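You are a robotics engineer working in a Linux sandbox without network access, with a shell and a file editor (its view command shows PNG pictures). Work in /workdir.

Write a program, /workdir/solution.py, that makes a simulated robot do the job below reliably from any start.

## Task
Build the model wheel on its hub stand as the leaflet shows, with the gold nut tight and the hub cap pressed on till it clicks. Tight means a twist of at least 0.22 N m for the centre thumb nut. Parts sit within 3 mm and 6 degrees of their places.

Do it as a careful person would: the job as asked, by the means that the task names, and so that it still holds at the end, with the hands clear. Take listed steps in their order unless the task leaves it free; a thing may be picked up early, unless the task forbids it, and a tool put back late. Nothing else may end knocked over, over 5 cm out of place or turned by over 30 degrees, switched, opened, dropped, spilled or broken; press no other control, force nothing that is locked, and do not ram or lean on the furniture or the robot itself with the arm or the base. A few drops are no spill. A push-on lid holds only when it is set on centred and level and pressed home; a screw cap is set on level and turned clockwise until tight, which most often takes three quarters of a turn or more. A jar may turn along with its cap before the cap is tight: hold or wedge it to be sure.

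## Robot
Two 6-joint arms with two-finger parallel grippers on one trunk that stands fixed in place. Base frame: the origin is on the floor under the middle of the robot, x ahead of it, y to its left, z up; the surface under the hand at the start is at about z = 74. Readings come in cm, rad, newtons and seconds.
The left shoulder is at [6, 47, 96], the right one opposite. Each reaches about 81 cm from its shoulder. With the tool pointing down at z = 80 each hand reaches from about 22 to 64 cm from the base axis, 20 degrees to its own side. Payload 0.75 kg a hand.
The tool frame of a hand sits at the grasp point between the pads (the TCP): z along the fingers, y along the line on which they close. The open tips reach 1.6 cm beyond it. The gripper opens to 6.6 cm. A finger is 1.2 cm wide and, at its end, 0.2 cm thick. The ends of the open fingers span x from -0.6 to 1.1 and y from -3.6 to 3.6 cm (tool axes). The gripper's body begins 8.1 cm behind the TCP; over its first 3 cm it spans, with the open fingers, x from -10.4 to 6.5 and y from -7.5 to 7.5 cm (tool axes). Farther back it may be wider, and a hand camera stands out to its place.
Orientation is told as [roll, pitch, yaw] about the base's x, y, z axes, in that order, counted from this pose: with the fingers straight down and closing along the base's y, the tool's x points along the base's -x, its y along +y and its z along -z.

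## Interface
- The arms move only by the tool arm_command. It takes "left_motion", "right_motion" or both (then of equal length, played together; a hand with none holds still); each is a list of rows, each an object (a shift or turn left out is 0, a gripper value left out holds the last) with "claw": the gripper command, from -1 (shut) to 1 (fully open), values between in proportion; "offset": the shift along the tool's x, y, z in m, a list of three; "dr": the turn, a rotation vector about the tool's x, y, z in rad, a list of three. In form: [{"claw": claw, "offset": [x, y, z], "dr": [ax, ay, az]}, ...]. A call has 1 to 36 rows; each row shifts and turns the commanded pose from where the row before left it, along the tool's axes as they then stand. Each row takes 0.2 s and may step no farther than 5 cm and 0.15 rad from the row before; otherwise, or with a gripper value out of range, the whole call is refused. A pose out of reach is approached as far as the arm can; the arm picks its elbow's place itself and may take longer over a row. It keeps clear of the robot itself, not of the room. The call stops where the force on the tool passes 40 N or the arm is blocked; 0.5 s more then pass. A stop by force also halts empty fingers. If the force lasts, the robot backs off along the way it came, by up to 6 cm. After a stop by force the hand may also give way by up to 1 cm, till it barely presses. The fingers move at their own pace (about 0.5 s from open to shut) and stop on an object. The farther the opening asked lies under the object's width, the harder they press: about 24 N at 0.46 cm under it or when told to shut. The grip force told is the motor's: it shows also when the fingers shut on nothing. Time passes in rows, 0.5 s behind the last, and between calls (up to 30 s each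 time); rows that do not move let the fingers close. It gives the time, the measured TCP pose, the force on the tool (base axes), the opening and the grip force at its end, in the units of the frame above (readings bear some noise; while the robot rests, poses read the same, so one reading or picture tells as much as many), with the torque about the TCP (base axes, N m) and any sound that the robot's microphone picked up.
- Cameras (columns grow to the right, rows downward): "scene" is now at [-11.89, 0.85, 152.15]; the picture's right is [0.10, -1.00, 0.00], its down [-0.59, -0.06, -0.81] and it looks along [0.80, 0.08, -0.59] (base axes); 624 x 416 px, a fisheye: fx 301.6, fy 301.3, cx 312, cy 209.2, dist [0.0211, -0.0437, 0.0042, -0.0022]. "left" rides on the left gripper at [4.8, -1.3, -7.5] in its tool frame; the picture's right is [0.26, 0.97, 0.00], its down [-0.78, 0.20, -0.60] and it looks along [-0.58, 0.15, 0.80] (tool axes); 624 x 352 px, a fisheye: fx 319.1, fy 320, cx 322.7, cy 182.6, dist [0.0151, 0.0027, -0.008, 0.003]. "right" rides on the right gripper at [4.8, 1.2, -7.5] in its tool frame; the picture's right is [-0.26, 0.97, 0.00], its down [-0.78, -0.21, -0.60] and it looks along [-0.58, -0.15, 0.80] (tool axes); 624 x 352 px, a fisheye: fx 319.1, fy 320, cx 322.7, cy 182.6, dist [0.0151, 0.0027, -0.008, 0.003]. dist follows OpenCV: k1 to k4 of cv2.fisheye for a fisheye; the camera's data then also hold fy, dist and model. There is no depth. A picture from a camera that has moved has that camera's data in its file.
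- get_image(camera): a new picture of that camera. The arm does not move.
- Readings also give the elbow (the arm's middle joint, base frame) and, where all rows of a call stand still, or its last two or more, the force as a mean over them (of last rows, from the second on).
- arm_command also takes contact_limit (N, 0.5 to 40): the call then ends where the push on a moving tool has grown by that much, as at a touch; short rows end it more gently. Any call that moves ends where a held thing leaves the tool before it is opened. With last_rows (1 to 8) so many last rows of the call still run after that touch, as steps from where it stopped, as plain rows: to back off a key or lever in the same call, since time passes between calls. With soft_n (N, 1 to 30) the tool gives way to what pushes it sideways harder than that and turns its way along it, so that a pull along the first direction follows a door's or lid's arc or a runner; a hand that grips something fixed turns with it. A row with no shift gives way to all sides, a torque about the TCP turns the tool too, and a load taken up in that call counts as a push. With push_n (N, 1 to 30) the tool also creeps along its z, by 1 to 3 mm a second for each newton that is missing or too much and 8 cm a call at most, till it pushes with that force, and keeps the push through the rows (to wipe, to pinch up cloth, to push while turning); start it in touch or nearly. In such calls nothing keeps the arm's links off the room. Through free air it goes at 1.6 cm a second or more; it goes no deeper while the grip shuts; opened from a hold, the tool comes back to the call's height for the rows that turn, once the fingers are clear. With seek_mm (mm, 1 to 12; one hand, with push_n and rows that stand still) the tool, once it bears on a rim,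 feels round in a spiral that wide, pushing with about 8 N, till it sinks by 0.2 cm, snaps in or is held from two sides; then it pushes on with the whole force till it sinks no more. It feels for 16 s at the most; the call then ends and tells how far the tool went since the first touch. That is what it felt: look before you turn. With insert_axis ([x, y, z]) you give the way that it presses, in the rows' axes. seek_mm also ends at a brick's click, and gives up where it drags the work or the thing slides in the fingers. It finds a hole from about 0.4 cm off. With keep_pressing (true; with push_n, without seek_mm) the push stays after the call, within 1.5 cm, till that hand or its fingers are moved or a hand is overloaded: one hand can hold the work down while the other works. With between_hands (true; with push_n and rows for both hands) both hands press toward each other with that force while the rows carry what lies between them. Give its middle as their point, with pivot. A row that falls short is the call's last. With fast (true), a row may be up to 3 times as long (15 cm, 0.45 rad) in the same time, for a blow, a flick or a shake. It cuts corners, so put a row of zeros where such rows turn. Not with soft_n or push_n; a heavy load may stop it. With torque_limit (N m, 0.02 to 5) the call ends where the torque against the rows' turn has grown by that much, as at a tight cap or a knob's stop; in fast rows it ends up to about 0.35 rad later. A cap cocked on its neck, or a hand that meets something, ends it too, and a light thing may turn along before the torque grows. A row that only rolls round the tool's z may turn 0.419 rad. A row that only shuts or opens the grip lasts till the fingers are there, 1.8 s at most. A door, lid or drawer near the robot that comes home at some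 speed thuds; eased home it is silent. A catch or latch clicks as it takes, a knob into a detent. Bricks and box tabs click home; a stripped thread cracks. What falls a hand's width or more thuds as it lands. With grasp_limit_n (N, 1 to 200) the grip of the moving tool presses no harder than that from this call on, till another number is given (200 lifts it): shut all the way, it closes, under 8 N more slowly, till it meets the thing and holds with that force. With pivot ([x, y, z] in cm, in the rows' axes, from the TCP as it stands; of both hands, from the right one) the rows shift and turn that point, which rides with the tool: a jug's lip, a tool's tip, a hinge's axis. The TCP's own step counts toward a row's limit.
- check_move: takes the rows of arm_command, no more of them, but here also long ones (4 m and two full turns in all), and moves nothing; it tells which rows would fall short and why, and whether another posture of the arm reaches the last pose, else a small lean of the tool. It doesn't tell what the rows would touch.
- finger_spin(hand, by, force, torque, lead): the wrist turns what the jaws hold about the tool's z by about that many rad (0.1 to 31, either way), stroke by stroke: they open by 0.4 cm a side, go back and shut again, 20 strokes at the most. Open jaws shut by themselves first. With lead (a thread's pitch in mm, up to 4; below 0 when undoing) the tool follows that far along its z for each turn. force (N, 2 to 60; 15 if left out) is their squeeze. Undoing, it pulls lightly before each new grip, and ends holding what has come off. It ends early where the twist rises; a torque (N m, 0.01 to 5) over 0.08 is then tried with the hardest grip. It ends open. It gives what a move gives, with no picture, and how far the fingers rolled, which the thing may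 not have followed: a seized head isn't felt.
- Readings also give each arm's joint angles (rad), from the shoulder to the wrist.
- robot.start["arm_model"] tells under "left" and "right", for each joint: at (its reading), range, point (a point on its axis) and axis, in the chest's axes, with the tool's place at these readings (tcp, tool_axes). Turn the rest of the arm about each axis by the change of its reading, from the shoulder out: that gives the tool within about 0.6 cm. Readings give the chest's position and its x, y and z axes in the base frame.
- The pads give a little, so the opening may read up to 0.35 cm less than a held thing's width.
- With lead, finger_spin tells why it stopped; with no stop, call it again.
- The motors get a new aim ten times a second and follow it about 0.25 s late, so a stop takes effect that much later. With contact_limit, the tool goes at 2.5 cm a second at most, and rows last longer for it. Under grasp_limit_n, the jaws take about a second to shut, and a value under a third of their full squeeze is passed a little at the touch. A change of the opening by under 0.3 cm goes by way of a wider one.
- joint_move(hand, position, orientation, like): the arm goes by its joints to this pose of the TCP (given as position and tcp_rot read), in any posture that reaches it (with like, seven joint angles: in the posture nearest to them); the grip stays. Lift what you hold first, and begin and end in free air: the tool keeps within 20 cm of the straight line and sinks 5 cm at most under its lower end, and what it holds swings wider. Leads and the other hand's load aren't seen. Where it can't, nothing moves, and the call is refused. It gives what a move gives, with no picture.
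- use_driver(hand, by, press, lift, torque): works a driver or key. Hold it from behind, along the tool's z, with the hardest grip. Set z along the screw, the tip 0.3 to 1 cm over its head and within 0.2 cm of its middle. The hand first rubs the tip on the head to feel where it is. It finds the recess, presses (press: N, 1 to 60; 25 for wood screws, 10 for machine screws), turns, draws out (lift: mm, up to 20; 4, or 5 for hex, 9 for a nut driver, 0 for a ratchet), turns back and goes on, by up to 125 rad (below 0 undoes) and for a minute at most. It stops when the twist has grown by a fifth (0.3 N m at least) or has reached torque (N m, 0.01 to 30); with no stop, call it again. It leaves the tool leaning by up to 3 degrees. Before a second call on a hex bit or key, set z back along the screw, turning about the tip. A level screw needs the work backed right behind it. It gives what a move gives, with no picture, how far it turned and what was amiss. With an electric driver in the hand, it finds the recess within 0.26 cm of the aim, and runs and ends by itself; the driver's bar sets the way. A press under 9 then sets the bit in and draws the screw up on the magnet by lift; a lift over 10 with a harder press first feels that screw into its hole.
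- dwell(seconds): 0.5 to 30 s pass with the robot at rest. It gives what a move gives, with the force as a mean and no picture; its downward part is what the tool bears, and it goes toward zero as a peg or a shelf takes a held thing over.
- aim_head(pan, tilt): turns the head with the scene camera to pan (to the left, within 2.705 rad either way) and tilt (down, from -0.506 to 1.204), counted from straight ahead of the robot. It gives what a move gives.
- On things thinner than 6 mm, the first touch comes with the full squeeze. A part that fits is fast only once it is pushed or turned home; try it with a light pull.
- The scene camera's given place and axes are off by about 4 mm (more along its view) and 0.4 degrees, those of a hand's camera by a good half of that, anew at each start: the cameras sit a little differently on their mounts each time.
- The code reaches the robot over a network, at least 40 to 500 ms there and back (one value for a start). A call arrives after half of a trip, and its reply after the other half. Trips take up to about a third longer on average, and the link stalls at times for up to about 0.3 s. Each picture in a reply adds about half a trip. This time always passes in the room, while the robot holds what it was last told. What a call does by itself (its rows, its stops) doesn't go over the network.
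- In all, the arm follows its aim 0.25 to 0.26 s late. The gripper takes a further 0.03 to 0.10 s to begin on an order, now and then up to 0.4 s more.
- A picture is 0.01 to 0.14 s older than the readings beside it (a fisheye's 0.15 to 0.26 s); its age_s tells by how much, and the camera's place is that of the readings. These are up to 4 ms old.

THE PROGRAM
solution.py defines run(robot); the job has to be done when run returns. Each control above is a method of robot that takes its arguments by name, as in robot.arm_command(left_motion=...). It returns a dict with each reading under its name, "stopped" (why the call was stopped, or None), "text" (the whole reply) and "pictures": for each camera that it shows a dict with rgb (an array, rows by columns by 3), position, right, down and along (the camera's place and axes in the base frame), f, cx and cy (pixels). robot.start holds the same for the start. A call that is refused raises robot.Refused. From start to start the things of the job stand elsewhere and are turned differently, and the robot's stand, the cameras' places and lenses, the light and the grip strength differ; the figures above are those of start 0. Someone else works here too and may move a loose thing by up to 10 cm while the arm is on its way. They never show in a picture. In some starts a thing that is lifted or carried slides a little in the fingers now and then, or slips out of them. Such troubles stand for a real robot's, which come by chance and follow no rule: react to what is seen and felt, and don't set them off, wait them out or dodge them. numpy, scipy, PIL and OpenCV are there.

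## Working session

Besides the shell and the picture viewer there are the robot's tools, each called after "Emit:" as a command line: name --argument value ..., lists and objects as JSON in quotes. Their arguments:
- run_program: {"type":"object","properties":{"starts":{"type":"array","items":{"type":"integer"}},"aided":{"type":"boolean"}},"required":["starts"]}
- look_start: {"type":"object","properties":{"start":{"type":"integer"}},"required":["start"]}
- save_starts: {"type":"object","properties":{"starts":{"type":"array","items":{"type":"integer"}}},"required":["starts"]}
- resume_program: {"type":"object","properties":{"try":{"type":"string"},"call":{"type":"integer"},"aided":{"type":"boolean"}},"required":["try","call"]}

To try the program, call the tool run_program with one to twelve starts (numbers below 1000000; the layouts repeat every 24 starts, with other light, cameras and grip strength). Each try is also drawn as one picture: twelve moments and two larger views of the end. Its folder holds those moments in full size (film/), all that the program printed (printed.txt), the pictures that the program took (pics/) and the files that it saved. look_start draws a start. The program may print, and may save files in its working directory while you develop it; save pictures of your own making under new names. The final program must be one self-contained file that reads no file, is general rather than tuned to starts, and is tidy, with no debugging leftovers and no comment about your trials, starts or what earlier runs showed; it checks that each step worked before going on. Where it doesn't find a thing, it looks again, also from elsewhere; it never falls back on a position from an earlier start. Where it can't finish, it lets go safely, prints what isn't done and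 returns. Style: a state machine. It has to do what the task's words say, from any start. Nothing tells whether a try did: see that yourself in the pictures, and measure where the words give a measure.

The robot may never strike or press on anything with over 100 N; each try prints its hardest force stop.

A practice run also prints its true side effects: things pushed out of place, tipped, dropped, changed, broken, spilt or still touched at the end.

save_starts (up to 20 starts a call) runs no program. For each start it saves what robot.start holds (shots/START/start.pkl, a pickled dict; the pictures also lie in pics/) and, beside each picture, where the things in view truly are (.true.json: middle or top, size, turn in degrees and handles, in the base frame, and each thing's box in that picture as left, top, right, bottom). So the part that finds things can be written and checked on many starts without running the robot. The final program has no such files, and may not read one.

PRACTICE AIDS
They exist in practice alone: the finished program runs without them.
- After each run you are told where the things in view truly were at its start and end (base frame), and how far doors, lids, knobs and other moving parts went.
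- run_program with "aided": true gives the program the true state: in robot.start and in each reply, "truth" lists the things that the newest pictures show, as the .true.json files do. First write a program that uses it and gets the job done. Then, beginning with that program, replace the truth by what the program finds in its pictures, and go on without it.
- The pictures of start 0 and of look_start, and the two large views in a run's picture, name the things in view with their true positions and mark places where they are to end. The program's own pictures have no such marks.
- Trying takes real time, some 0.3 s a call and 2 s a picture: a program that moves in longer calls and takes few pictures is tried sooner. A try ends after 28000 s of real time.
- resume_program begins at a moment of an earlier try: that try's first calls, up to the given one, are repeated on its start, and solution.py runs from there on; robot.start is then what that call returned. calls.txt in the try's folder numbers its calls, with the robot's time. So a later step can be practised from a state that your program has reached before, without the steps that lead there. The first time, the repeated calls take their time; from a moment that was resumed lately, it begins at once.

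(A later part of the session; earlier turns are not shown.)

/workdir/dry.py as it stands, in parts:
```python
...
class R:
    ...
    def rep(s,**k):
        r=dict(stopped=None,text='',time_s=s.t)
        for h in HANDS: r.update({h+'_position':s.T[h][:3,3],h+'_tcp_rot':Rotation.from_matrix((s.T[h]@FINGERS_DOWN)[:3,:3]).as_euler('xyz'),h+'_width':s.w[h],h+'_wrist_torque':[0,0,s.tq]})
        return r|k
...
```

```bash
cd /workdir && (timeout 560 python dry.py 1 2 3 4 5 7 > /tmp/dry1.txt 2>&1 & timeout 560 python dry.py 0 6 8 9 10 11 > /tmp/dry2.txt 2>&1; wait); cat /tmp/dry1.txt /tmp/dry2.txt | cut -c1-300
```

```text
1 failed KeyError('left_force')
   t 673 cpu 22 set-downs 0 []
 flat
307 648 inspect cap cap [61.5  11.6  74.78] seen 0.00 shown 0 tilt 0 cpu 0.2
307 648 prepare cap left cost 0.4 final 1 open 4.3 skew 0.00 tilt 30 pitch 30 cpu 1.0
312 659 pick cap w 2.40 cpu 0.1
313 662 carry cap  cpu 0.1
318 671 fit cap  cpu 0.0
319 673 Traceback (most recent call last):
  File "/workdir/dev.py", line 82, in run
    state=job.advance(state)
  File "/workdir/dev.py", line 49, in advance
    t=time.process_time(); nxt=super().advance(state); s.extras(); n=state.__name__; x=''
                               ~~~~~~~~~~~~~~~^^^^^^^
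  File "/workdir/wheel.py", line 1665, in advance
    return state()
  File "/workdir/wheel.py", line 2142, in press
    self.arm.push(force, 8)
    ~~~~~~~~~~~~~^^^^^^^^^^
  File "/workdir/wheel.py", line 1327, in push
    excess = self.reply[self.hand + "_force"][2] - 3
             ~~~~~~~~~~^^^^^^^^^^^^^^^^^^^^^^
KeyError: 'left_force'


2 failed KeyError('left_force')
   t 697 cpu 21 set-downs 0 []
n 0.90 shown 0 tilt 0 | stand [41.5   0.5  79.39] seen 0.90 shown 0 tilt 0 cpu 0.0
310 668 prepare cap left cost 0.3 final 1 open 4.3 skew 0.00 tilt 23 pitch 23 cpu 1.3
316 683 pick cap w 2.40 cpu 0.1
317 686 carry cap  cpu 0.1
322 695 fit cap  cpu 0.0
323 697 Traceback (most recent call last):
  File "/workdir/dev.py", line 82, in run
    state=job.advance(state)
  File "/workdir/dev.py", line 49, in advance
    t=time.process_time(); nxt=super().advance(state); s.extras(); n=state.__name__; x=''
                               ~~~~~~~~~~~~~~~^^^^^^^
  File "/workdir/wheel.py", line 1665, in advance
    return state()
  File "/workdir/wheel.py", line 2142, in press
    self.arm.push(force, 8)
    ~~~~~~~~~~~~~^^^^^^^^^^
  File "/workdir/wheel.py", line 1327, in push
    excess = self.reply[self.hand + "_force"][2] - 3
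             ~~~~~~~~~~^^^^^^^^^^^^^^^^^^^^^^
KeyError: 'left_force'


3 failed KeyError('right_force')
   t 682 cpu 17 set-downs 1 []
at
290 658 inspect cap cap [ 52.8  -49.6   75.98] seen 0.00 shown 0 tilt 0 cpu 0.1
290 658 prepare cap right cost 0.2 final 1 open 4.3 skew 0.00 tilt 0 pitch 0 cpu 1.4
295 667 pick cap w 2.40 cpu 0.0
296 671 carry cap  cpu 0.1
301 680 fit cap  cpu 0.0
302 682 Traceback (most recent call last):
  File "/workdir/dev.py", line 82, in run
    state=job.advance(state)
  File "/workdir/dev.py", line 49, in advance
    t=time.process_time(); nxt=super().advance(state); s.extras(); n=state.__name__; x=''
                               ~~~~~~~~~~~~~~~^^^^^^^
  File "/workdir/wheel.py", line 1665, in advance
    return state()
  File "/workdir/wheel.py", line 2142, in press
    self.arm.push(force, 8)
    ~~~~~~~~~~~~~^^^^^^^^^^
  File "/workdir/wheel.py", line 1327, in push
    excess = self.reply[self.hand + "_force"][2] - 3
             ~~~~~~~~~~^^^^^^^^^^^^^^^^^^^^^^
KeyError: 'right_force'


4 failed KeyError('right_force')
   t 736 cpu 21 set-downs 1 []
0.90 shown 0 tilt 0 | stand [46.5  -4.5  79.39] seen 0.90 shown 0 tilt 0 cpu 0.0
339 712 prepare cap right cost 0.7 final 1 open 4.3 skew 0.00 tilt 38 pitch 38 cpu 0.8
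344 722 pick cap w 2.40 cpu 0.1
345 725 carry cap  cpu 0.1
350 734 fit cap  cpu 0.0
351 736 Traceback (most recent call last):
  File "/workdir/dev.py", line 82, in run
    state=job.advance(state)
  File "/workdir/dev.py", line 49, in advance
    t=time.process_time(); nxt=super().advance(state); s.extras(); n=state.__name__; x=''
                               ~~~~~~~~~~~~~~~^^^^^^^
  File "/workdir/wheel.py", line 1665, in advance
    return state()
  File "/workdir/wheel.py", line 2142, in press
    self.arm.push(force, 8)
    ~~~~~~~~~~~~~^^^^^^^^^^
  File "/workdir/wheel.py", line 1327, in push
    excess = self.reply[self.hand + "_force"][2] - 3
             ~~~~~~~~~~^^^^^^^^^^^^^^^^^^^^^^
KeyError: 'right_force'


5 failed KeyError('right_force')
   t 731 cpu 21 set-downs 2 []
at
332 705 inspect cap cap [ 39.2  -31.6   75.98] seen 0.00 shown 0 tilt 0 cpu 0.1
332 705 prepare cap right cost 0.3 final 1 open 4.3 skew 0.00 tilt 8 pitch 8 cpu 1.4
337 716 pick cap w 2.40 cpu 0.0
338 720 carry cap  cpu 0.1
343 729 fit cap  cpu 0.0
344 731 Traceback (most recent call last):
  File "/workdir/dev.py", line 82, in run
    state=job.advance(state)
  File "/workdir/dev.py", line 49, in advance
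    t=time.process_time(); nxt=super().advance(state); s.extras(); n=state.__name__; x=''
                               ~~~~~~~~~~~~~~~^^^^^^^
  File "/workdir/wheel.py", line 1665, in advance
    return state()
  File "/workdir/wheel.py", line 2142, in press
    self.arm.push(force, 8)
    ~~~~~~~~~~~~~^^^^^^^^^^
  File "/workdir/wheel.py", line 1327, in push
    excess = self.reply[self.hand + "_force"][2] - 3
             ~~~~~~~~~~^^^^^^^^^^^^^^^^^^^^^^
KeyError: 'right_force'


7 failed KeyError('left_force')
   t 780 cpu 21 set-downs 2 []
n 0.90 shown 0 tilt 0 | stand [46.5   0.5  79.39] seen 0.90 shown 0 tilt 0 cpu 0.0
357 755 prepare cap left cost 0.3 final 1 open 4.3 skew 0.00 tilt 15 pitch 15 cpu 1.1
362 765 pick cap w 2.40 cpu 0.1
363 769 carry cap  cpu 0.1
368 777 fit cap  cpu 0.0
369 780 Traceback (most recent call last):
  File "/workdir/dev.py", line 82, in run
    state=job.advance(state)
  File "/workdir/dev.py", line 49, in advance
    t=time.process_time(); nxt=super().advance(state); s.extras(); n=state.__name__; x=''
                               ~~~~~~~~~~~~~~~^^^^^^^
  File "/workdir/wheel.py", line 1665, in advance
    return state()
  File "/workdir/wheel.py", line 2142, in press
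    self.arm.push(force, 8)
    ~~~~~~~~~~~~~^^^^^^^^^^
  File "/workdir/wheel.py", line 1327, in push
    excess = self.reply[self.hand + "_force"][2] - 3
             ~~~~~~~~~~^^^^^^^^^^^^^^^^^^^^^^
KeyError: 'left_force'


0 failed KeyError('left_force')
   t 701 cpu 22 set-downs 0 []
een 0.90 shown 0 tilt 0 | stand [41.5   0.5  79.39] seen 0.90 shown 0 tilt 0 cpu 0.0
309 670 prepare cap left cost 0.2 final 1 open 4.3 skew 0.00 tilt 8 pitch 8 cpu 1.6
315 687 pick cap w 2.40 cpu 0.1
316 690 carry cap  cpu 0.1
321 698 fit cap  cpu 0.0
322 701 Traceback (most recent call last):
  File "/workdir/dev.py", line 82, in run
    state=job.advance(state)
  File "/workdir/dev.py", line 49, in advance
    t=time.process_time(); nxt=super().advance(state); s.extras(); n=state.__name__; x=''
                               ~~~~~~~~~~~~~~~^^^^^^^
  File "/workdir/wheel.py", line 1665, in advance
    return state()
  File "/workdir/wheel.py", line 2142, in press
    self.arm.push(force, 8)
    ~~~~~~~~~~~~~^^^^^^^^^^
  File "/workdir/wheel.py", line 1327, in push
    excess = self.reply[self.hand + "_force"][2] - 3
             ~~~~~~~~~~^^^^^^^^^^^^^^^^^^^^^^
KeyError: 'left_force'


6 failed KeyError('right_force')
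   t 801 cpu 16 set-downs 1 []

376 775 inspect cap cap [ 38.4  -26.6   75.98] seen 0.00 shown 0 tilt 0 cpu 0.1
376 775 prepare cap right cost 0.5 final 1 open 4.3 skew 0.00 tilt 30 pitch 30 cpu 0.9
381 784 pick cap w 2.40 cpu 0.0
382 790 carry cap  cpu 0.1
387 798 fit cap  cpu 0.0
388 801 Traceback (most recent call last):
  File "/workdir/dev.py", line 82, in run
    state=job.advance(state)
  File "/workdir/dev.py", line 49, in advance
    t=time.process_time(); nxt=super().advance(state); s.extras(); n=state.__name__; x=''
                               ~~~~~~~~~~~~~~~^^^^^^^
  File "/workdir/wheel.py", line 1665, in advance
    return state()
  File "/workdir/wheel.py", line 2142, in press
    self.arm.push(force, 8)
    ~~~~~~~~~~~~~^^^^^^^^^^
  File "/workdir/wheel.py", line 1327, in push
    excess = self.reply[self.hand + "_force"][2] - 3
             ~~~~~~~~~~^^^^^^^^^^^^^^^^^^^^^^
KeyError: 'right_force'


8 failed KeyError('left_force')
   t 679 cpu 23 set-downs 0 []
90 flat
306 656 inspect cap cap [51.3  26.8  75.98] seen 0.00 shown 0 tilt 0 cpu 0.1
306 656 prepare cap left cost 0.2 final 1 open 4.3 skew 0.00 tilt 8 pitch 8 cpu 1.5
311 665 pick cap w 2.40 cpu 0.0
312 668 carry cap  cpu 0.1
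317 677 fit cap  cpu 0.0
318 679 Traceback (most recent call last):
  File "/workdir/dev.py", line 82, in run
    state=job.advance(state)
  File "/workdir/dev.py", line 49, in advance
    t=time.process_time(); nxt=super().advance(state); s.extras(); n=state.__name__; x=''
                               ~~~~~~~~~~~~~~~^^^^^^^
  File "/workdir/wheel.py", line 1665, in advance
    return state()
  File "/workdir/wheel.py", line 2142, in press
    self.arm.push(force, 8)
    ~~~~~~~~~~~~~^^^^^^^^^^
  File "/workdir/wheel.py", line 1327, in push
    excess = self.reply[self.hand + "_force"][2] - 3
             ~~~~~~~~~~^^^^^^^^^^^^^^^^^^^^^^
KeyError: 'left_force'


9 failed KeyError('right_force')
   t 739 cpu 26 set-downs 1 []
n 0.90 shown 0 tilt 0 | stand [46.5  -4.5  79.39] seen 0.90 shown 0 tilt 0 cpu 0.0
341 714 prepare cap right cost 0.1 final 1 open 4.3 skew 0.00 tilt 8 pitch 8 cpu 1.4
346 725 pick cap w 2.40 cpu 0.1
347 728 carry cap  cpu 0.1
352 736 fit cap  cpu 0.0
353 739 Traceback (most recent call last):
  File "/workdir/dev.py", line 82, in run
    state=job.advance(state)
  File "/workdir/dev.py", line 49, in advance
    t=time.process_time(); nxt=super().advance(state); s.extras(); n=state.__name__; x=''
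                               ~~~~~~~~~~~~~~~^^^^^^^
  File "/workdir/wheel.py", line 1665, in advance
    return state()
  File "/workdir/wheel.py", line 2142, in press
    self.arm.push(force, 8)
    ~~~~~~~~~~~~~^^^^^^^^^^
  File "/workdir/wheel.py", line 1327, in push
    excess = self.reply[self.hand + "_force"][2] - 3
             ~~~~~~~~~~^^^^^^^^^^^^^^^^^^^^^^
KeyError: 'right_force'


10 failed KeyError('right_force')
   t 727 cpu 19 set-downs 1 []
n 0.90 shown 0 tilt 0 | stand [46.5  -4.5  79.39] seen 0.90 shown 0 tilt 0 cpu 0.0
338 702 prepare cap right cost 0.2 final 1 open 4.3 skew 0.00 tilt 8 pitch 8 cpu 1.1
343 713 pick cap w 2.40 cpu 0.1
344 716 carry cap  cpu 0.1
349 725 fit cap  cpu 0.0
350 727 Traceback (most recent call last):
  File "/workdir/dev.py", line 82, in run
    state=job.advance(state)
  File "/workdir/dev.py", line 49, in advance
    t=time.process_time(); nxt=super().advance(state); s.extras(); n=state.__name__; x=''
                               ~~~~~~~~~~~~~~~^^^^^^^
  File "/workdir/wheel.py", line 1665, in advance
    return state()
  File "/workdir/wheel.py", line 2142, in press
    self.arm.push(force, 8)
    ~~~~~~~~~~~~~^^^^^^^^^^
  File "/workdir/wheel.py", line 1327, in push
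    excess = self.reply[self.hand + "_force"][2] - 3
             ~~~~~~~~~~^^^^^^^^^^^^^^^^^^^^^^
KeyError: 'right_force'


11 failed KeyError('right_force')
   t 725 cpu 17 set-downs 0 []

329 699 inspect cap cap [ 67.5  -21.3   74.78] seen 0.00 shown 0 tilt 0 cpu 0.1
329 699 prepare cap right cost 0.4 final 1 open 4.3 skew 0.00 tilt 30 pitch 30 cpu 0.8
334 711 pick cap w 2.40 cpu 0.1
335 714 carry cap  cpu 0.1
340 723 fit cap  cpu 0.0
341 725 Traceback (most recent call last):
  File "/workdir/dev.py", line 82, in run
    state=job.advance(state)
  File "/workdir/dev.py", line 49, in advance
    t=time.process_time(); nxt=super().advance(state); s.extras(); n=state.__name__; x=''
                               ~~~~~~~~~~~~~~~^^^^^^^
  File "/workdir/wheel.py", line 1665, in advance
    return state()
  File "/workdir/wheel.py", line 2142, in press
    self.arm.push(force, 8)
    ~~~~~~~~~~~~~^^^^^^^^^^
  File "/workdir/wheel.py", line 1327, in push
    excess = self.reply[self.hand + "_force"][2] - 3
             ~~~~~~~~~~^^^^^^^^^^^^^^^^^^^^^^
KeyError: 'right_force'
```

```bash
cd /workdir && cat src/e_arm.py src/d_plan.py
```

```text
# ----------------------------------------------------------------------------------------------- arms

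DEAD_BAND = np.array([0.3, 0.6, 1.0, 1.0, 1.0, 1.0]) / 1000
STIFFNESS = 16.0  # about how many N the hand presses down for each cm of command


class Trouble(Exception):
    """A step didn't go as planned."""


class Stopped(Trouble):
    """A move ended before its last row."""


def friction(q):
    """By how much each joint's command leads its reading: the middle of that range, and its half width."""
    s = np.sin(q[1])
    middle = np.array([0, 4.7 - 20.8 * s, 14.9 * s - 7.6, 0, 6.2 - 13.9 * s, 0])
    return middle / 1000, np.array([2.2, 8 + 9.5 * abs(s), 5.6, 1.5, 1.5, 1.5]) / 1000


def row_for(step):
    twist = twist_of(step)
    return dict(offset=(twist[3:] / 100).tolist(), dr=twist[:3].tolist())


def claw_for(opening):
    return float(np.clip(2 * opening / MAX_OPENING - 1, -1, 1))


def ease(share):
    share = np.clip(share, 0, 1)
    return share * share * (3 - 2 * share)


class Arm:
    """Moves one hand along paths of joint readings, leading each joint by its friction."""

    def __init__(self, robot, world, hand):
        self.robot, self.world, self.hand = robot, world, hand
        self.reply, self.goal = robot.start, self.joints
        self.forget()

    @property
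    def joints(self):
        return self.world.joints[self.hand]

    @property
    def tool(self):
        return self.world.tool(self.hand)

    @property
    def opening(self):
        return self.world.openings[self.hand]

    @property
    def load(self):
        return self.world.held(self.hand)

    def forget(self):
        self.slip = np.zeros(6)
        self.aim = self.joints + friction(self.joints)[0]

    def send(self, rows, **options):
        for first in range(0, len(rows), 36):
            self.reply = self.robot.arm_command(**{self.hand + "_motion": rows[first:first + 36]}, **options)
            self.world.read(self.reply)
            if self.reply["stopped"] or "out of reach" in self.reply["text"]:
                self.forget()
                raise Stopped(f"the {self.hand} arm stopped: {self.reply['stopped'] or 'out of reach'}")

    def paced(self, path, speed):
        """Points of a path, one for each row, that start and end gently."""
        tools = forward(self.hand, path)
        turns = Rotation.from_matrix(np.swapaxes(tools[:-1, :3, :3], 1, 2) @ tools[1:, :3, :3]).magnitude()
        lengths = np.r_[0, np.cumsum(np.maximum(norm(np.diff(tools[:, :3, 3], axis=0)) / (0.2 * speed), turns / 0.135) + 1e-9)]
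        count = int(np.ceil(lengths[-1] + 2.0))
        rates = np.minimum(1, np.minimum(np.arange(1, count + 1) / 2, np.arange(count, 0, -1) / 2.5))
        marks = np.cumsum(rates) / rates.sum() * lengths[-1]
        return np.stack([np.interp(marks, lengths, column) for column in path.T], 1)

    def follow(self, points, opening=None, delay=0.0, touching=False, **options):
        """Commands one row for each point. In free air, what is left of the error mends the believed command."""
        rows, last, self.goal = [], self.joints, points[-1]
        for q in points:
            ahead = q - last
            last = q - np.where(ahead * self.slip < 0, np.clip(ahead, -DEAD_BAND, DEAD_BAND), 0)
            self.slip = np.clip(self.slip + (ahead - (q - last)) / 0.0008, -1, 1)
            middle, band = friction(q)
            aim = q + middle + band * self.slip
            A, B = forward(self.hand, self.aim), forward(self.hand, aim)
            step = twist_of(inverse(A) @ B)
            parts = int(max(norm(step[:3]) / 0.148, norm(step[3:]) / 4.9)) + 1
            for k in range(parts):
                rows.append(row_for(inverse(blend(A, B, k / parts)) @ blend(A, B, (k + 1) / parts)))
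            self.aim = aim
        if opening is not None:
            rows[int(delay * len(rows))]["claw"] = claw_for(opening)
        self.send(rows + [{}], **options)
        if not touching:
            middle, band = friction(self.joints)
            self.slip = np.where(abs(self.slip) == 1, self.slip, np.clip((self.aim - self.joints - middle) / band, -1, 1))
            self.aim = self.joints + middle + band * self.slip

    def straight(self, start, T):
        """The path of readings that takes the tool from the readings start straight to the true pose T."""
        A, B = forward(self.hand, start), forward(self.hand, self.world.readings_for(self.hand, T))
        path = joints_for(self.hand, np.array([blend(A, B, share) for share in np.linspace(0, 1, 13)]))
        if path[:, 2].min() < 0.15 or abs(np.diff(path, axis=0)).max() > 0.5:
            raise Trouble(f"the {self.hand} arm can't reach there")
        return path

    def line(self, T, speed=6.0, **options):
        self.follow(self.paced(self.straight(self.joints, T), speed), **options)

    def travel(self, T, opening=None, leave=None):
        """Goes to the true pose T, first straight to leave, then in as low an arch as keeps clear of everything."""
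        world, load = self.world, self.load
        first = self.joints[None] if leave is None else self.straight(self.joints, leave)
        start, end = first[-1], world.readings_for(self.hand, T)
        points = hand_points(max(self.opening, opening or 0))
        if load:
            points = np.r_[points, apply(world.bodies[load].local, world.bodies[load].shape.probes)]
        shares = np.linspace(0, 1, 41)[:, None]
        best = None
        for rise, tuck in ((0, 0), (0.05, 0), (0.1, 0), (0.17, 0), (0.12, 0.3), (0.27, 0), (0.22, 0.5), (0.4, 0.3), (0.3, 0.9)):
            onward = shares if rise == 0 else ease((shares - 0.05) / 0.9)
            arch = np.minimum(1, 4.5 * np.minimum(shares, 1 - shares)) * [0, -rise - tuck / 2, tuck, 0, rise - tuck / 2, 0]
            path = start + onward * (end - start) + arch
            path[:, 4] = np.clip(path[:, 4], min(0.35, start[4], end[4]), 2.1)
            tools = np.array([world.tool(self.hand, q) for q in path[::2]])
            gap = gaps(world, tools, points, [load]).min(1)
            away = [norm(apply(tools, points) - apply(tools[k], points)).max(1) for k in (0, -1)]
            wanted = np.minimum(2.5, np.minimum(gap[0] - 0.3 + 0.1 * away[0], gap[-1] - 0.3 + 0.1 * away[1]))
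            slack = np.min(gap - wanted)
            if best is None or slack > best[0]:
                best = slack, path, gap.min() - min(gap[0], gap[-1], 0.6)
            if slack >= 0:
                break
        if best[2] < -0.3:
            raise Trouble(f"no free way for the {self.hand} arm")
        self.follow(self.paced(np.r_[first[:-1], best[1]], 16.0 if load else 21.0), opening, 0.4)

    def grip(self, opening, **options):
        self.send([dict(claw=claw_for(opening))], **options)

    def strain_toward(self, T):
        """Shifts the command by the step from the tool to the pose T, whether or not the tool can follow."""
        step = inverse(self.tool) @ T
        self.aim = joints_for(self.hand, forward(self.hand, self.aim) @ step)
        self.send([row_for(step), {}, {}, {}])

    def resistance(self):
        """The torque about the upright with which the work resists a clockwise turn, read at the wrist's last joint."""
        torque = np.mean([self.robot.dwell(seconds=0.5)[self.hand + "_wrist_torque"] for _ in range(4)], 0)
        return np.dot(torque, forward(self.hand, self.joints)[:3, 2]) / self.tool[2, 2]

    def push(self, force, rows, **options):
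        """Presses straight down with a force, and eases off."""
        with suppress(Stopped):
            self.send([{}] * rows, push_n=force, insert_axis=(-self.tool[2, :3]).tolist(), **options)
        excess = self.reply[self.hand + "_force"][2] - 3
        if excess > 3:
            self.strain_toward(shift(z=min(excess / STIFFNESS, 1.2)) @ self.tool)
        self.forget()

    def relax(self):
        """Takes the push out of a hand that touches something."""
        self.slip = np.zeros(6)
        self.follow([self.joints], touching=True)
# ------------------------------------------------------------------------------------------- planning

MAX_OPENING = 6.6
PAD = np.array([0.42, 0.0, 1.1])
OPEN_HAND = hand_points(MAX_OPENING)
HOVER = 3.5
ANY_TURN = np.radians(np.arange(0, 360, 15))

# What each part sits on, where, and at which turns about the axle. Entry is the height over its seat at which
# it first meets something that it has to fit; rest is where lowering ends: the fingers don't fit between tyre
# and rim, the nut stops on its thread and the cap on its catch. Patience is the tries made by sight alone.
Seat = namedtuple("Seat", "base place turns entry rest patience")
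SEATS = dict(
    disc=Seat("stand", shift(z=2.16), ANY_TURN, 2.95, 0.0, 1),
    caliper=Seat("stand", shift(4.95, 0, 1.15), [TAB_ANGLE], 1.05, 0.0, 2),
    rim=Seat("stand", shift(z=1.76), FIFTH * np.arange(5), 1.7, 0.0, 4),
    tyre=Seat("stand", shift(z=2.13), ANY_TURN, 3.25, 1.45, 5),
    spacer=Seat("stand", shift(z=5.18), ANY_TURN, 3.25, 0.0, 1),
    nut=Seat("stand", shift(z=6.07), ANY_TURN, 2.35, 1.17, 0),
    insert=Seat("rim", shift(5.1, 0, 2.4), FIFTH * (np.arange(5) + 0.5), 1.3, 0.0, 2),
    cap=Seat("stand", shift(z=7.45), ANY_TURN, 0.97, 0.17, 2))
WHEEL_RADIUS = 9.2

# Ways to pinch a part: tool poses in the part's frame, the widths there, and costs.
Grasps = namedtuple("Grasps", "tools widths costs")


def pinches(*kinds):
    pitches = np.radians(np.arange(-180, 180, 7.5))
    tools, widths, costs = [], [], []
    for frames, width, heights, cost in kinds:
        for frame in frames:
            for rank, height in enumerate(heights):
                for flip in (0, PI):
                    tools.append(frame @ shift(z=height) @ rz(flip) @ ry(pitches) @ FINGERS_DOWN @ shift(*-PAD))
                    widths += [width] * len(pitches)
                    costs.append(cost + 0.15 * rank + 0.6 * np.minimum(pitches ** 2, 1.5))
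    return Grasps(np.concatenate(tools), np.array(widths), np.concatenate(costs))


# Ways to come at a pinch: how much wider the fingers are open, their skew, and costs.
APPROACHES = np.array([(1.8, 0, 0), (0.9, 0, 0.5), (2.0, 0.35, 2.5), (2.0, -0.35, 2.5), (2.4, 0.6, 5), (2.4, -0.6, 5)])
ACROSS = rz(ANY_TURN[:12])
GRASPS = dict(
    disc=pinches((ACROSS, 4.76, (1.1, 1.3), 0)),
    caliper=pinches(([shift(0.55)], 2.78, (1.3, 1.7, 0.9), 0), ([shift(0.95)], 2.78, (1.7, 2.0, 1.2), 1.5),
                    ([rz(PI / 2)], 2.47, (2.0,), 2)),
    rim=pinches((rz(FIFTH * (np.arange(5) + 0.5)) @ shift(6.58) @ rz(PI / 2), 0.75, (1.8, 2.4), 0)),
    tyre=pinches((rz(ANY_TURN) @ shift(8.17) @ rz(PI / 2), 2.05, (2.45, 2.65), 0)),
    spacer=pinches((ACROSS, 3.6, (0.52, 0.7, 0.9), 0)),
    nut=pinches((ACROSS[1::2], 3.42, (0.85, 0.65, 1.05), 0), (ACROSS[::2], 3.48, (0.85, 0.65), 0.5)),
    insert=pinches(([shift(0.15)], 0.6, (1.38, 1.6), 0), ([rz(PI / 2)], 2.85, (0.55, 0.3, 0.72), 2)),
    cap=pinches((ACROSS, 2.5, (0.62, 0.85, 0.4), 0)))

# The target is a seat (relative to the seat's base) if the plan is final, and otherwise a spot in the room.
# The fingers come with the opening and turned by skew, by which they twist the part round as they shut.
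Plan = namedtuple("Plan", "cost hand grasp width target final opening skew", defaults=(None,) * 7)
NO_PLAN = Plan(np.inf)

# A way to work the nut: the tool's pose in the nut's frame, and the turns about the axle between which it swings.
Stroke = namedtuple("Stroke", "cost hand grasp first last", defaults=(None,) * 4)


def cheapest(plans):
    return min(plans, key=lambda plan: plan.cost, default=NO_PLAN)


def from_deck(points):
    return np.hypot(np.maximum(points[..., 0] - DECK_X, 0), np.maximum(points[..., 2] - DECK_Z, 0))


def gaps(world, tools, points, without=(), doubt=0.3):
    """How far points that ride on each of the tool poses stay from things; doubt is taken off for unsure ones."""
    points = apply(tools, points).astype(np.float32)
    gap = np.minimum(np.minimum(points[..., 2] - TABLE_Z, from_deck(points) - 1), world.from_wall(points) - 2)
    if world.leaflet is not None:
        gap = np.minimum(gap, LEAFLET.distance(apply(inverse(world.leaflet), points)))
    for name, body in world.bodies.items():
        T = world.pose(name)
        corners = apply(T, body.shape.corners)
        near = np.all((points > corners.min(0) - 3) & (points < corners.max(0) + 3), -1)
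        if name not in without and near.any():
            gap[near] = np.minimum(gap[near], body.shape.distance(apply(inverse(T), points[near])) - doubt * (not body.sure))
    return gap


def crowding(world, tools, opening, without=(), leeway=0.0):
    """A cost for the hand's nearness to things as it comes in along its fingers; infinite where it would touch."""
    points = hand_points(opening)
    margins = 0.04 + 0.06 * (FINGERTIP[2] - points[:, 2])
    cost = np.zeros(len(tools))
    for back in (0, 0.8, 1.8, HOVER):
        free = np.isfinite(cost)
        if free.any():
            slack = gaps(world, tools[free] @ shift(z=-back), points, without) - margins
            cost[free] += np.where(slack.min(1) < -leeway, np.inf, 0.5 * np.sum(np.maximum(0.4 - slack, 0) ** 2, 1))
    return cost


def reaching(world, hand, tools):
    """The postures for tool poses and their cost, which is higher near those at which something went wrong."""
    q = world.postures(hand, tools)
    cost = strain(q) + sum(3.0 * (abs(q - mishap).max(-1) < 0.15) for mishap in world.mishaps[hand])
    low = np.isfinite(cost) & (from_deck(tools[..., :3, 3] - 11 * tools[..., :3, 2]) < 15)
    cost[low] += np.where(from_deck(apply(forward(hand, q[low]), OPEN_HAND)).min(-1) > 1.9, 0, np.inf)
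    return q, np.where(world.from_wall(tools[..., :3, 3] - HAND_LENGTH * tools[..., :3, 2]) > 7, cost, np.inf)


def effort(world, hand, tools, rise=2.0):
    """The cost of reaching tool poses, of backing away from them, and of standing higher."""
    joints, costs = zip(*[reaching(world, hand, T) for T in (tools, tools @ shift(z=-HOVER), shift(z=rise) @ tools)])
    smooth = np.all([abs(q - joints[0]).max(-1) < 1.0 for q in joints], 0)
    return np.where(smooth, np.max(costs, 0), np.inf)


def skewed(tools, angle):
    """Tool poses turned about the upright line through their pads."""
    pads = np.zeros_like(tools) + np.eye(4)
    pads[..., 3] = tools @ np.r_[PAD, 1]
    return pads @ rz(angle) @ inverse(pads) @ tools


def judged(costs, limit, judge, widths=0.0):
    """Adds judge(indices, width) to the lowest costs, and rules the others out."""
    chosen, widths = np.argsort(costs)[:limit], np.broadcast_to(widths, len(costs))
    chosen = chosen[np.isfinite(costs[chosen])]
    result = np.full(len(costs), np.inf)
    for width in np.unique(widths[chosen]):
        i = chosen[widths[chosen] == width]
        result[i] = costs[i] + judge(i, width)
    return result


def clear_height(kind):
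    """How far over its seat a part is free of the stand."""
    seat = SEATS[kind]
    return AXLE_TOP + 1 - seat.place[2, 3] if kind in ("disc", "rim") else seat.entry + 1.2


class Planner:
    """Finds the best way to get one part onto the stand, if need be by way of a free spot on the mat."""

    def __init__(self, world, name, turns, leeway=0.0):
        self.world, self.name, self.kind, self.leeway = world, name, world.bodies[name].kind, leeway
        self.grasps, self.seat = GRASPS[self.kind], SEATS[self.kind]
        self.targets = rz(np.array(turns)) @ self.seat.place
        self.fits = {hand: self.fitting(hand, self.grasps) for hand in HANDS}

    def crowding(self, tools, opening, without=()):
        return crowding(self.world, tools, opening, without, self.leeway)

    def fitting(self, hand, grasps):
        """For each grasp, the cost of fitting the part with it, and the best of its seats."""
        count, usable = len(self.targets), np.nonzero(grasps.tools[:, 2, 2] < -0.3)[0]
        table = np.full((len(grasps.tools), count), np.inf)
        if len(usable):
            low = self.seat.rest if self.kind == "tyre" else 0.0
            seats = self.world.pose(self.seat.base) @ shift(z=low) @ self.targets
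            tools, widths = (seats @ grasps.tools[usable, None]).reshape(-1, 4, 4), np.repeat(grasps.widths[usable], count)
            _, first, copies = np.unique(tools.reshape(-1, 16).round(2) + 0.0, axis=0, return_index=True, return_inverse=True)
            costs = judged(effort(self.world, hand, tools[first], clear_height(self.kind) - low), 700,
                           lambda i, width: self.crowding(tools[first[i]], width + 0.7, [self.name]), widths[first])
            table[usable] = costs[copies.ravel()].reshape(-1, count)
        return table.min(1), table.argmin(1)

    def picking(self, hand, extra):
        """For each grasp, the cost of taking the part where it lies plus extra, and the opening and skew to come with."""
        grasps, options = self.grasps, []
        ways = APPROACHES if SHAPES[self.kind].period > PI else APPROACHES[:2]
        openings = np.minimum(grasps.widths + ways[:, :1], MAX_OPENING)
        for widths, (_, skew, cost) in zip(openings, ways):
            tools = skewed(self.world.pose(self.name) @ grasps.tools, skew)
            costs = np.where(tools[:, 2, 2] < -0.45, effort(self.world, hand, tools), np.inf) + 0.5 * tools[:, 2, 1] ** 2
            options.append(judged(costs + cost + grasps.costs + extra, 400, lambda i, width: self.crowding(tools[i], width), widths))
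        best = np.argmin(options, 0)
        return np.min(options, 0), openings[best, np.arange(len(best))], ways[best, 1]

    def direct(self, hand):
        fit, seat = self.fits[hand]
        costs, openings, skews = self.picking(hand, fit)
        i = costs.argmin()
        return Plan(costs[i], hand, self.grasps.tools[i], self.grasps.widths[i], self.targets[seat[i]], True, openings[i], skews[i])

    def spots(self):
        """Upright poses on free parts of the mat away from the wheel, and what it would cost to go on from each."""
        world, shape = self.world, SHAPES[self.kind]
        reach = MAT_HALF - min(0.75 * shape.radius + 1, 8)
        grid = np.stack(np.meshgrid(*[np.linspace(-r, r, int(r / 1.2)) for r in reach], [MAT_Z - TABLE_Z]), -1)
        places = np.array([shift(*p) for p in apply(world.pose("mat"), grid.reshape(-1, 3))])
        ring = np.concatenate([at_height(polygon(shape.radius * r, 20), 1.0) for r in (0.1, 0.55, 1)])
        room = np.minimum(gaps(world, places, ring, ["mat", self.name]).min(1), 2.2)
        room = np.minimum(room, norm((places - world.pose("stand"))[:, :2, 3]) - WHEEL_RADIUS - shape.radius - 1)
        order = np.argsort(norm(places[:, :2, 3] - [30, 0]) - 8 * room)
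        spots = (places[order[room[order] > 0.6][:24], None] @ rz(ANY_TURN[::2])).reshape(-1, 4, 4)
        onward = np.full(len(spots), np.inf)
        for hand in HANDS:
            costs = self.fits[hand][0] + self.grasps.costs
            good = np.nonzero(np.isfinite(costs) & (self.grasps.tools[:, 2, 2] < -0.78))[0]
            good = good[np.argsort(costs[good])[:120]]
            if len(good):
                onward = np.minimum(onward, (effort(world, hand, spots[:, None] @ self.grasps.tools[good]) + costs[good]).min(1))
        return spots, onward

    def setting_down(self, hand, grasp, width, spots, onward, most_lean):
        """Puts a part held by this grasp down as near to upright as the hand can, where going on is cheap."""
        shape, plans = SHAPES[self.kind], []
        side = np.sign(np.cross(grasp[:3, 2], -UP) @ grasp[:3, 1]) or 1.0
        leans = angle_between(grasp[:3, 2], -UP) - np.array([0.9, 0.78, 0.66])
        for lean in [0.0, *leans[(leans > 0) & (leans < most_lean)]] if len(spots) else []:
            tipped = twisted(np.r_[grasp[:3, 1] * side * lean, 0, 0, 0])
            tipped[:3, 3] = -apply(tipped, shape.middle)
            tipped[2, 3] -= apply(tipped, shape.corners)[:, 2].min()
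            tools = spots @ tipped @ grasp
            costs = judged(onward + 4 * lean + effort(self.world, hand, tools), 12,
                           lambda k, _: self.crowding(tools[k], width + 0.7, [self.name]))
            plans.append(Plan(costs.min(), hand, grasp, width, spots[costs.argmin()] @ tipped, False))
        return cheapest(plans)

    def indirect(self, hand, spots, onward):
        grasps, tilt = self.grasps, angle_between(self.world.pose(self.name)[:3, 2], UP)
        costs, openings, skews = self.picking(hand, 2 + 3 * np.maximum(angle_between(grasps.tools[:, :3, 2], -UP) - 0.65, 0))
        best, most_lean = NO_PLAN, max(tilt - 0.5, 0.35 if self.kind == "caliper" else 0.7)
        for i in np.argsort(costs)[:40]:
            if costs[i] + onward.min(initial=np.inf) < best.cost:
                plan = self.setting_down(hand, grasps.tools[i], grasps.widths[i], spots, onward, most_lean)
                best = cheapest([best, plan._replace(cost=plan.cost + costs[i], opening=openings[i], skew=skews[i])])
        return best

    def aside(self):
        spots = self.spots()
        return cheapest([self.indirect(hand, *spots) for hand in HANDS])

    def best(self):
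        plan = cheapest([self.direct(hand) for hand in HANDS])
        return plan if plan.cost < 3.0 else cheapest([plan, self.aside()])

    def as_held(self, plan, final):
        """Mends a plan for the way the part really sits in the hand."""
        grasp = inverse(self.world.bodies[self.name].local)
        if final:
            costs, seat = self.fitting(plan.hand, Grasps(grasp[None], np.array([plan.width]), None))
            return plan._replace(cost=costs[0], grasp=grasp, target=self.targets[seat[0]], final=True)
        spots, onward = self.spots()
        return self.setting_down(plan.hand, grasp, plan.width, spots, np.minimum(onward, 20), PI)


def best_stroke(world, longest):
    """The way to turn the nut that best joins a long stroke, an easy posture and an upright hand."""
    angles, strokes = np.arange(0, 3.5 * PI, 0.05), [Stroke(np.inf)]
    nut = world.pose("stand") @ SEATS["nut"].place @ rz(angles)
    for hand in HANDS:
        for pitch in np.radians(np.arange(-45, 46, 7.5)):
            grasp = shift(z=0.75 + 0.2 * abs(pitch)) @ ry(pitch) @ FINGERS_DOWN @ shift(*-PAD)
            costs, steps = effort(world, hand, nut @ grasp, 1.5), np.diff(world.postures(hand, nut @ grasp), axis=0)
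            for limit in (0.5, 0.8, 1.3):
                ends = np.nonzero(np.r_[True, (costs[1:] > limit) | (abs(steps).max(1) > 0.2), True])[0]
                k = np.diff(ends).argmax()
                length = min(0.05 * (ends[k + 1] - ends[k] - 2), longest)
                if length > 0.85:
                    middle = (angles[ends[k]] + angles[ends[k + 1] - 1]) / 2
                    strokes.append(Stroke(4 / (length - 0.25) + 4 * abs(pitch) + 2 * limit, hand, grasp,
                                          middle + length / 2, middle - length / 2))
    return cheapest(strokes)


def viewpoint(world, hand, point, distance, earlier=(), without=()):
    """A tool pose whose camera sees the point between the open fingers, unlike from earlier eyes, and its cost."""
    eye = world.mount(hand)[:3, 3]
    turns = (rz(ANY_TURN)[:, None] @ ry(np.radians([-60, -45, -30, -15, 0, 15, 30, 45]))).reshape(-1, 4, 4)
    turns = np.concatenate([turns @ rz(roll) @ FINGERS_DOWN for roll in (0, PI / 2, -PI / 2)])
    ranges = distance + np.array([0, 5, 10])
    tools = np.concatenate([shift(*point) @ turns @ shift(*-(eye + r * unit(FINGERTIP - eye))) for r in ranges])
    (joints, costs), eyes = reaching(world, hand, tools), apply(tools, eye[None])[:, 0]
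    costs += 0.25 * norm(joints - world.joints[hand]) + np.repeat([0, 0.6, 1.4], len(turns))
    costs += 3 * np.maximum(angle_between(eyes - point, UP) - 0.55, 0) ** 2 + 0.5 * (1 + tools[:, 2, 2])
    for other in earlier:
        costs += 6 * np.maximum(0.55 - angle_between(eyes - point, other - point), 0)

    def judge(i, _):
        blocked = np.zeros(len(i))
        for shape, T in world.solids(["mat", *without]):
            blocked += shape.hides(apply(inverse(T), point), apply(inverse(T), eyes[i]))
        return 2 * blocked + np.where(gaps(world, tools[i], OPEN_HAND).min(1) < 2.5, np.inf, 0)

    costs = judged(costs, 150, judge)
    return tools[costs.argmin()], costs.min()
```

```bash
cd /workdir && sed -i "s/h+'_wrist_torque':\[0,0,s.tq\]/h+'_wrist_torque':[0,0,s.tq],h+'_force':[0,0,0]/" dry.py && rm -rf src_014 && cp -r src src_014 && cp wheel.py wheel014.py && cat solution.py
```

```text
import sys; sys.path.insert(0,'/workdir')
from dev import run
```

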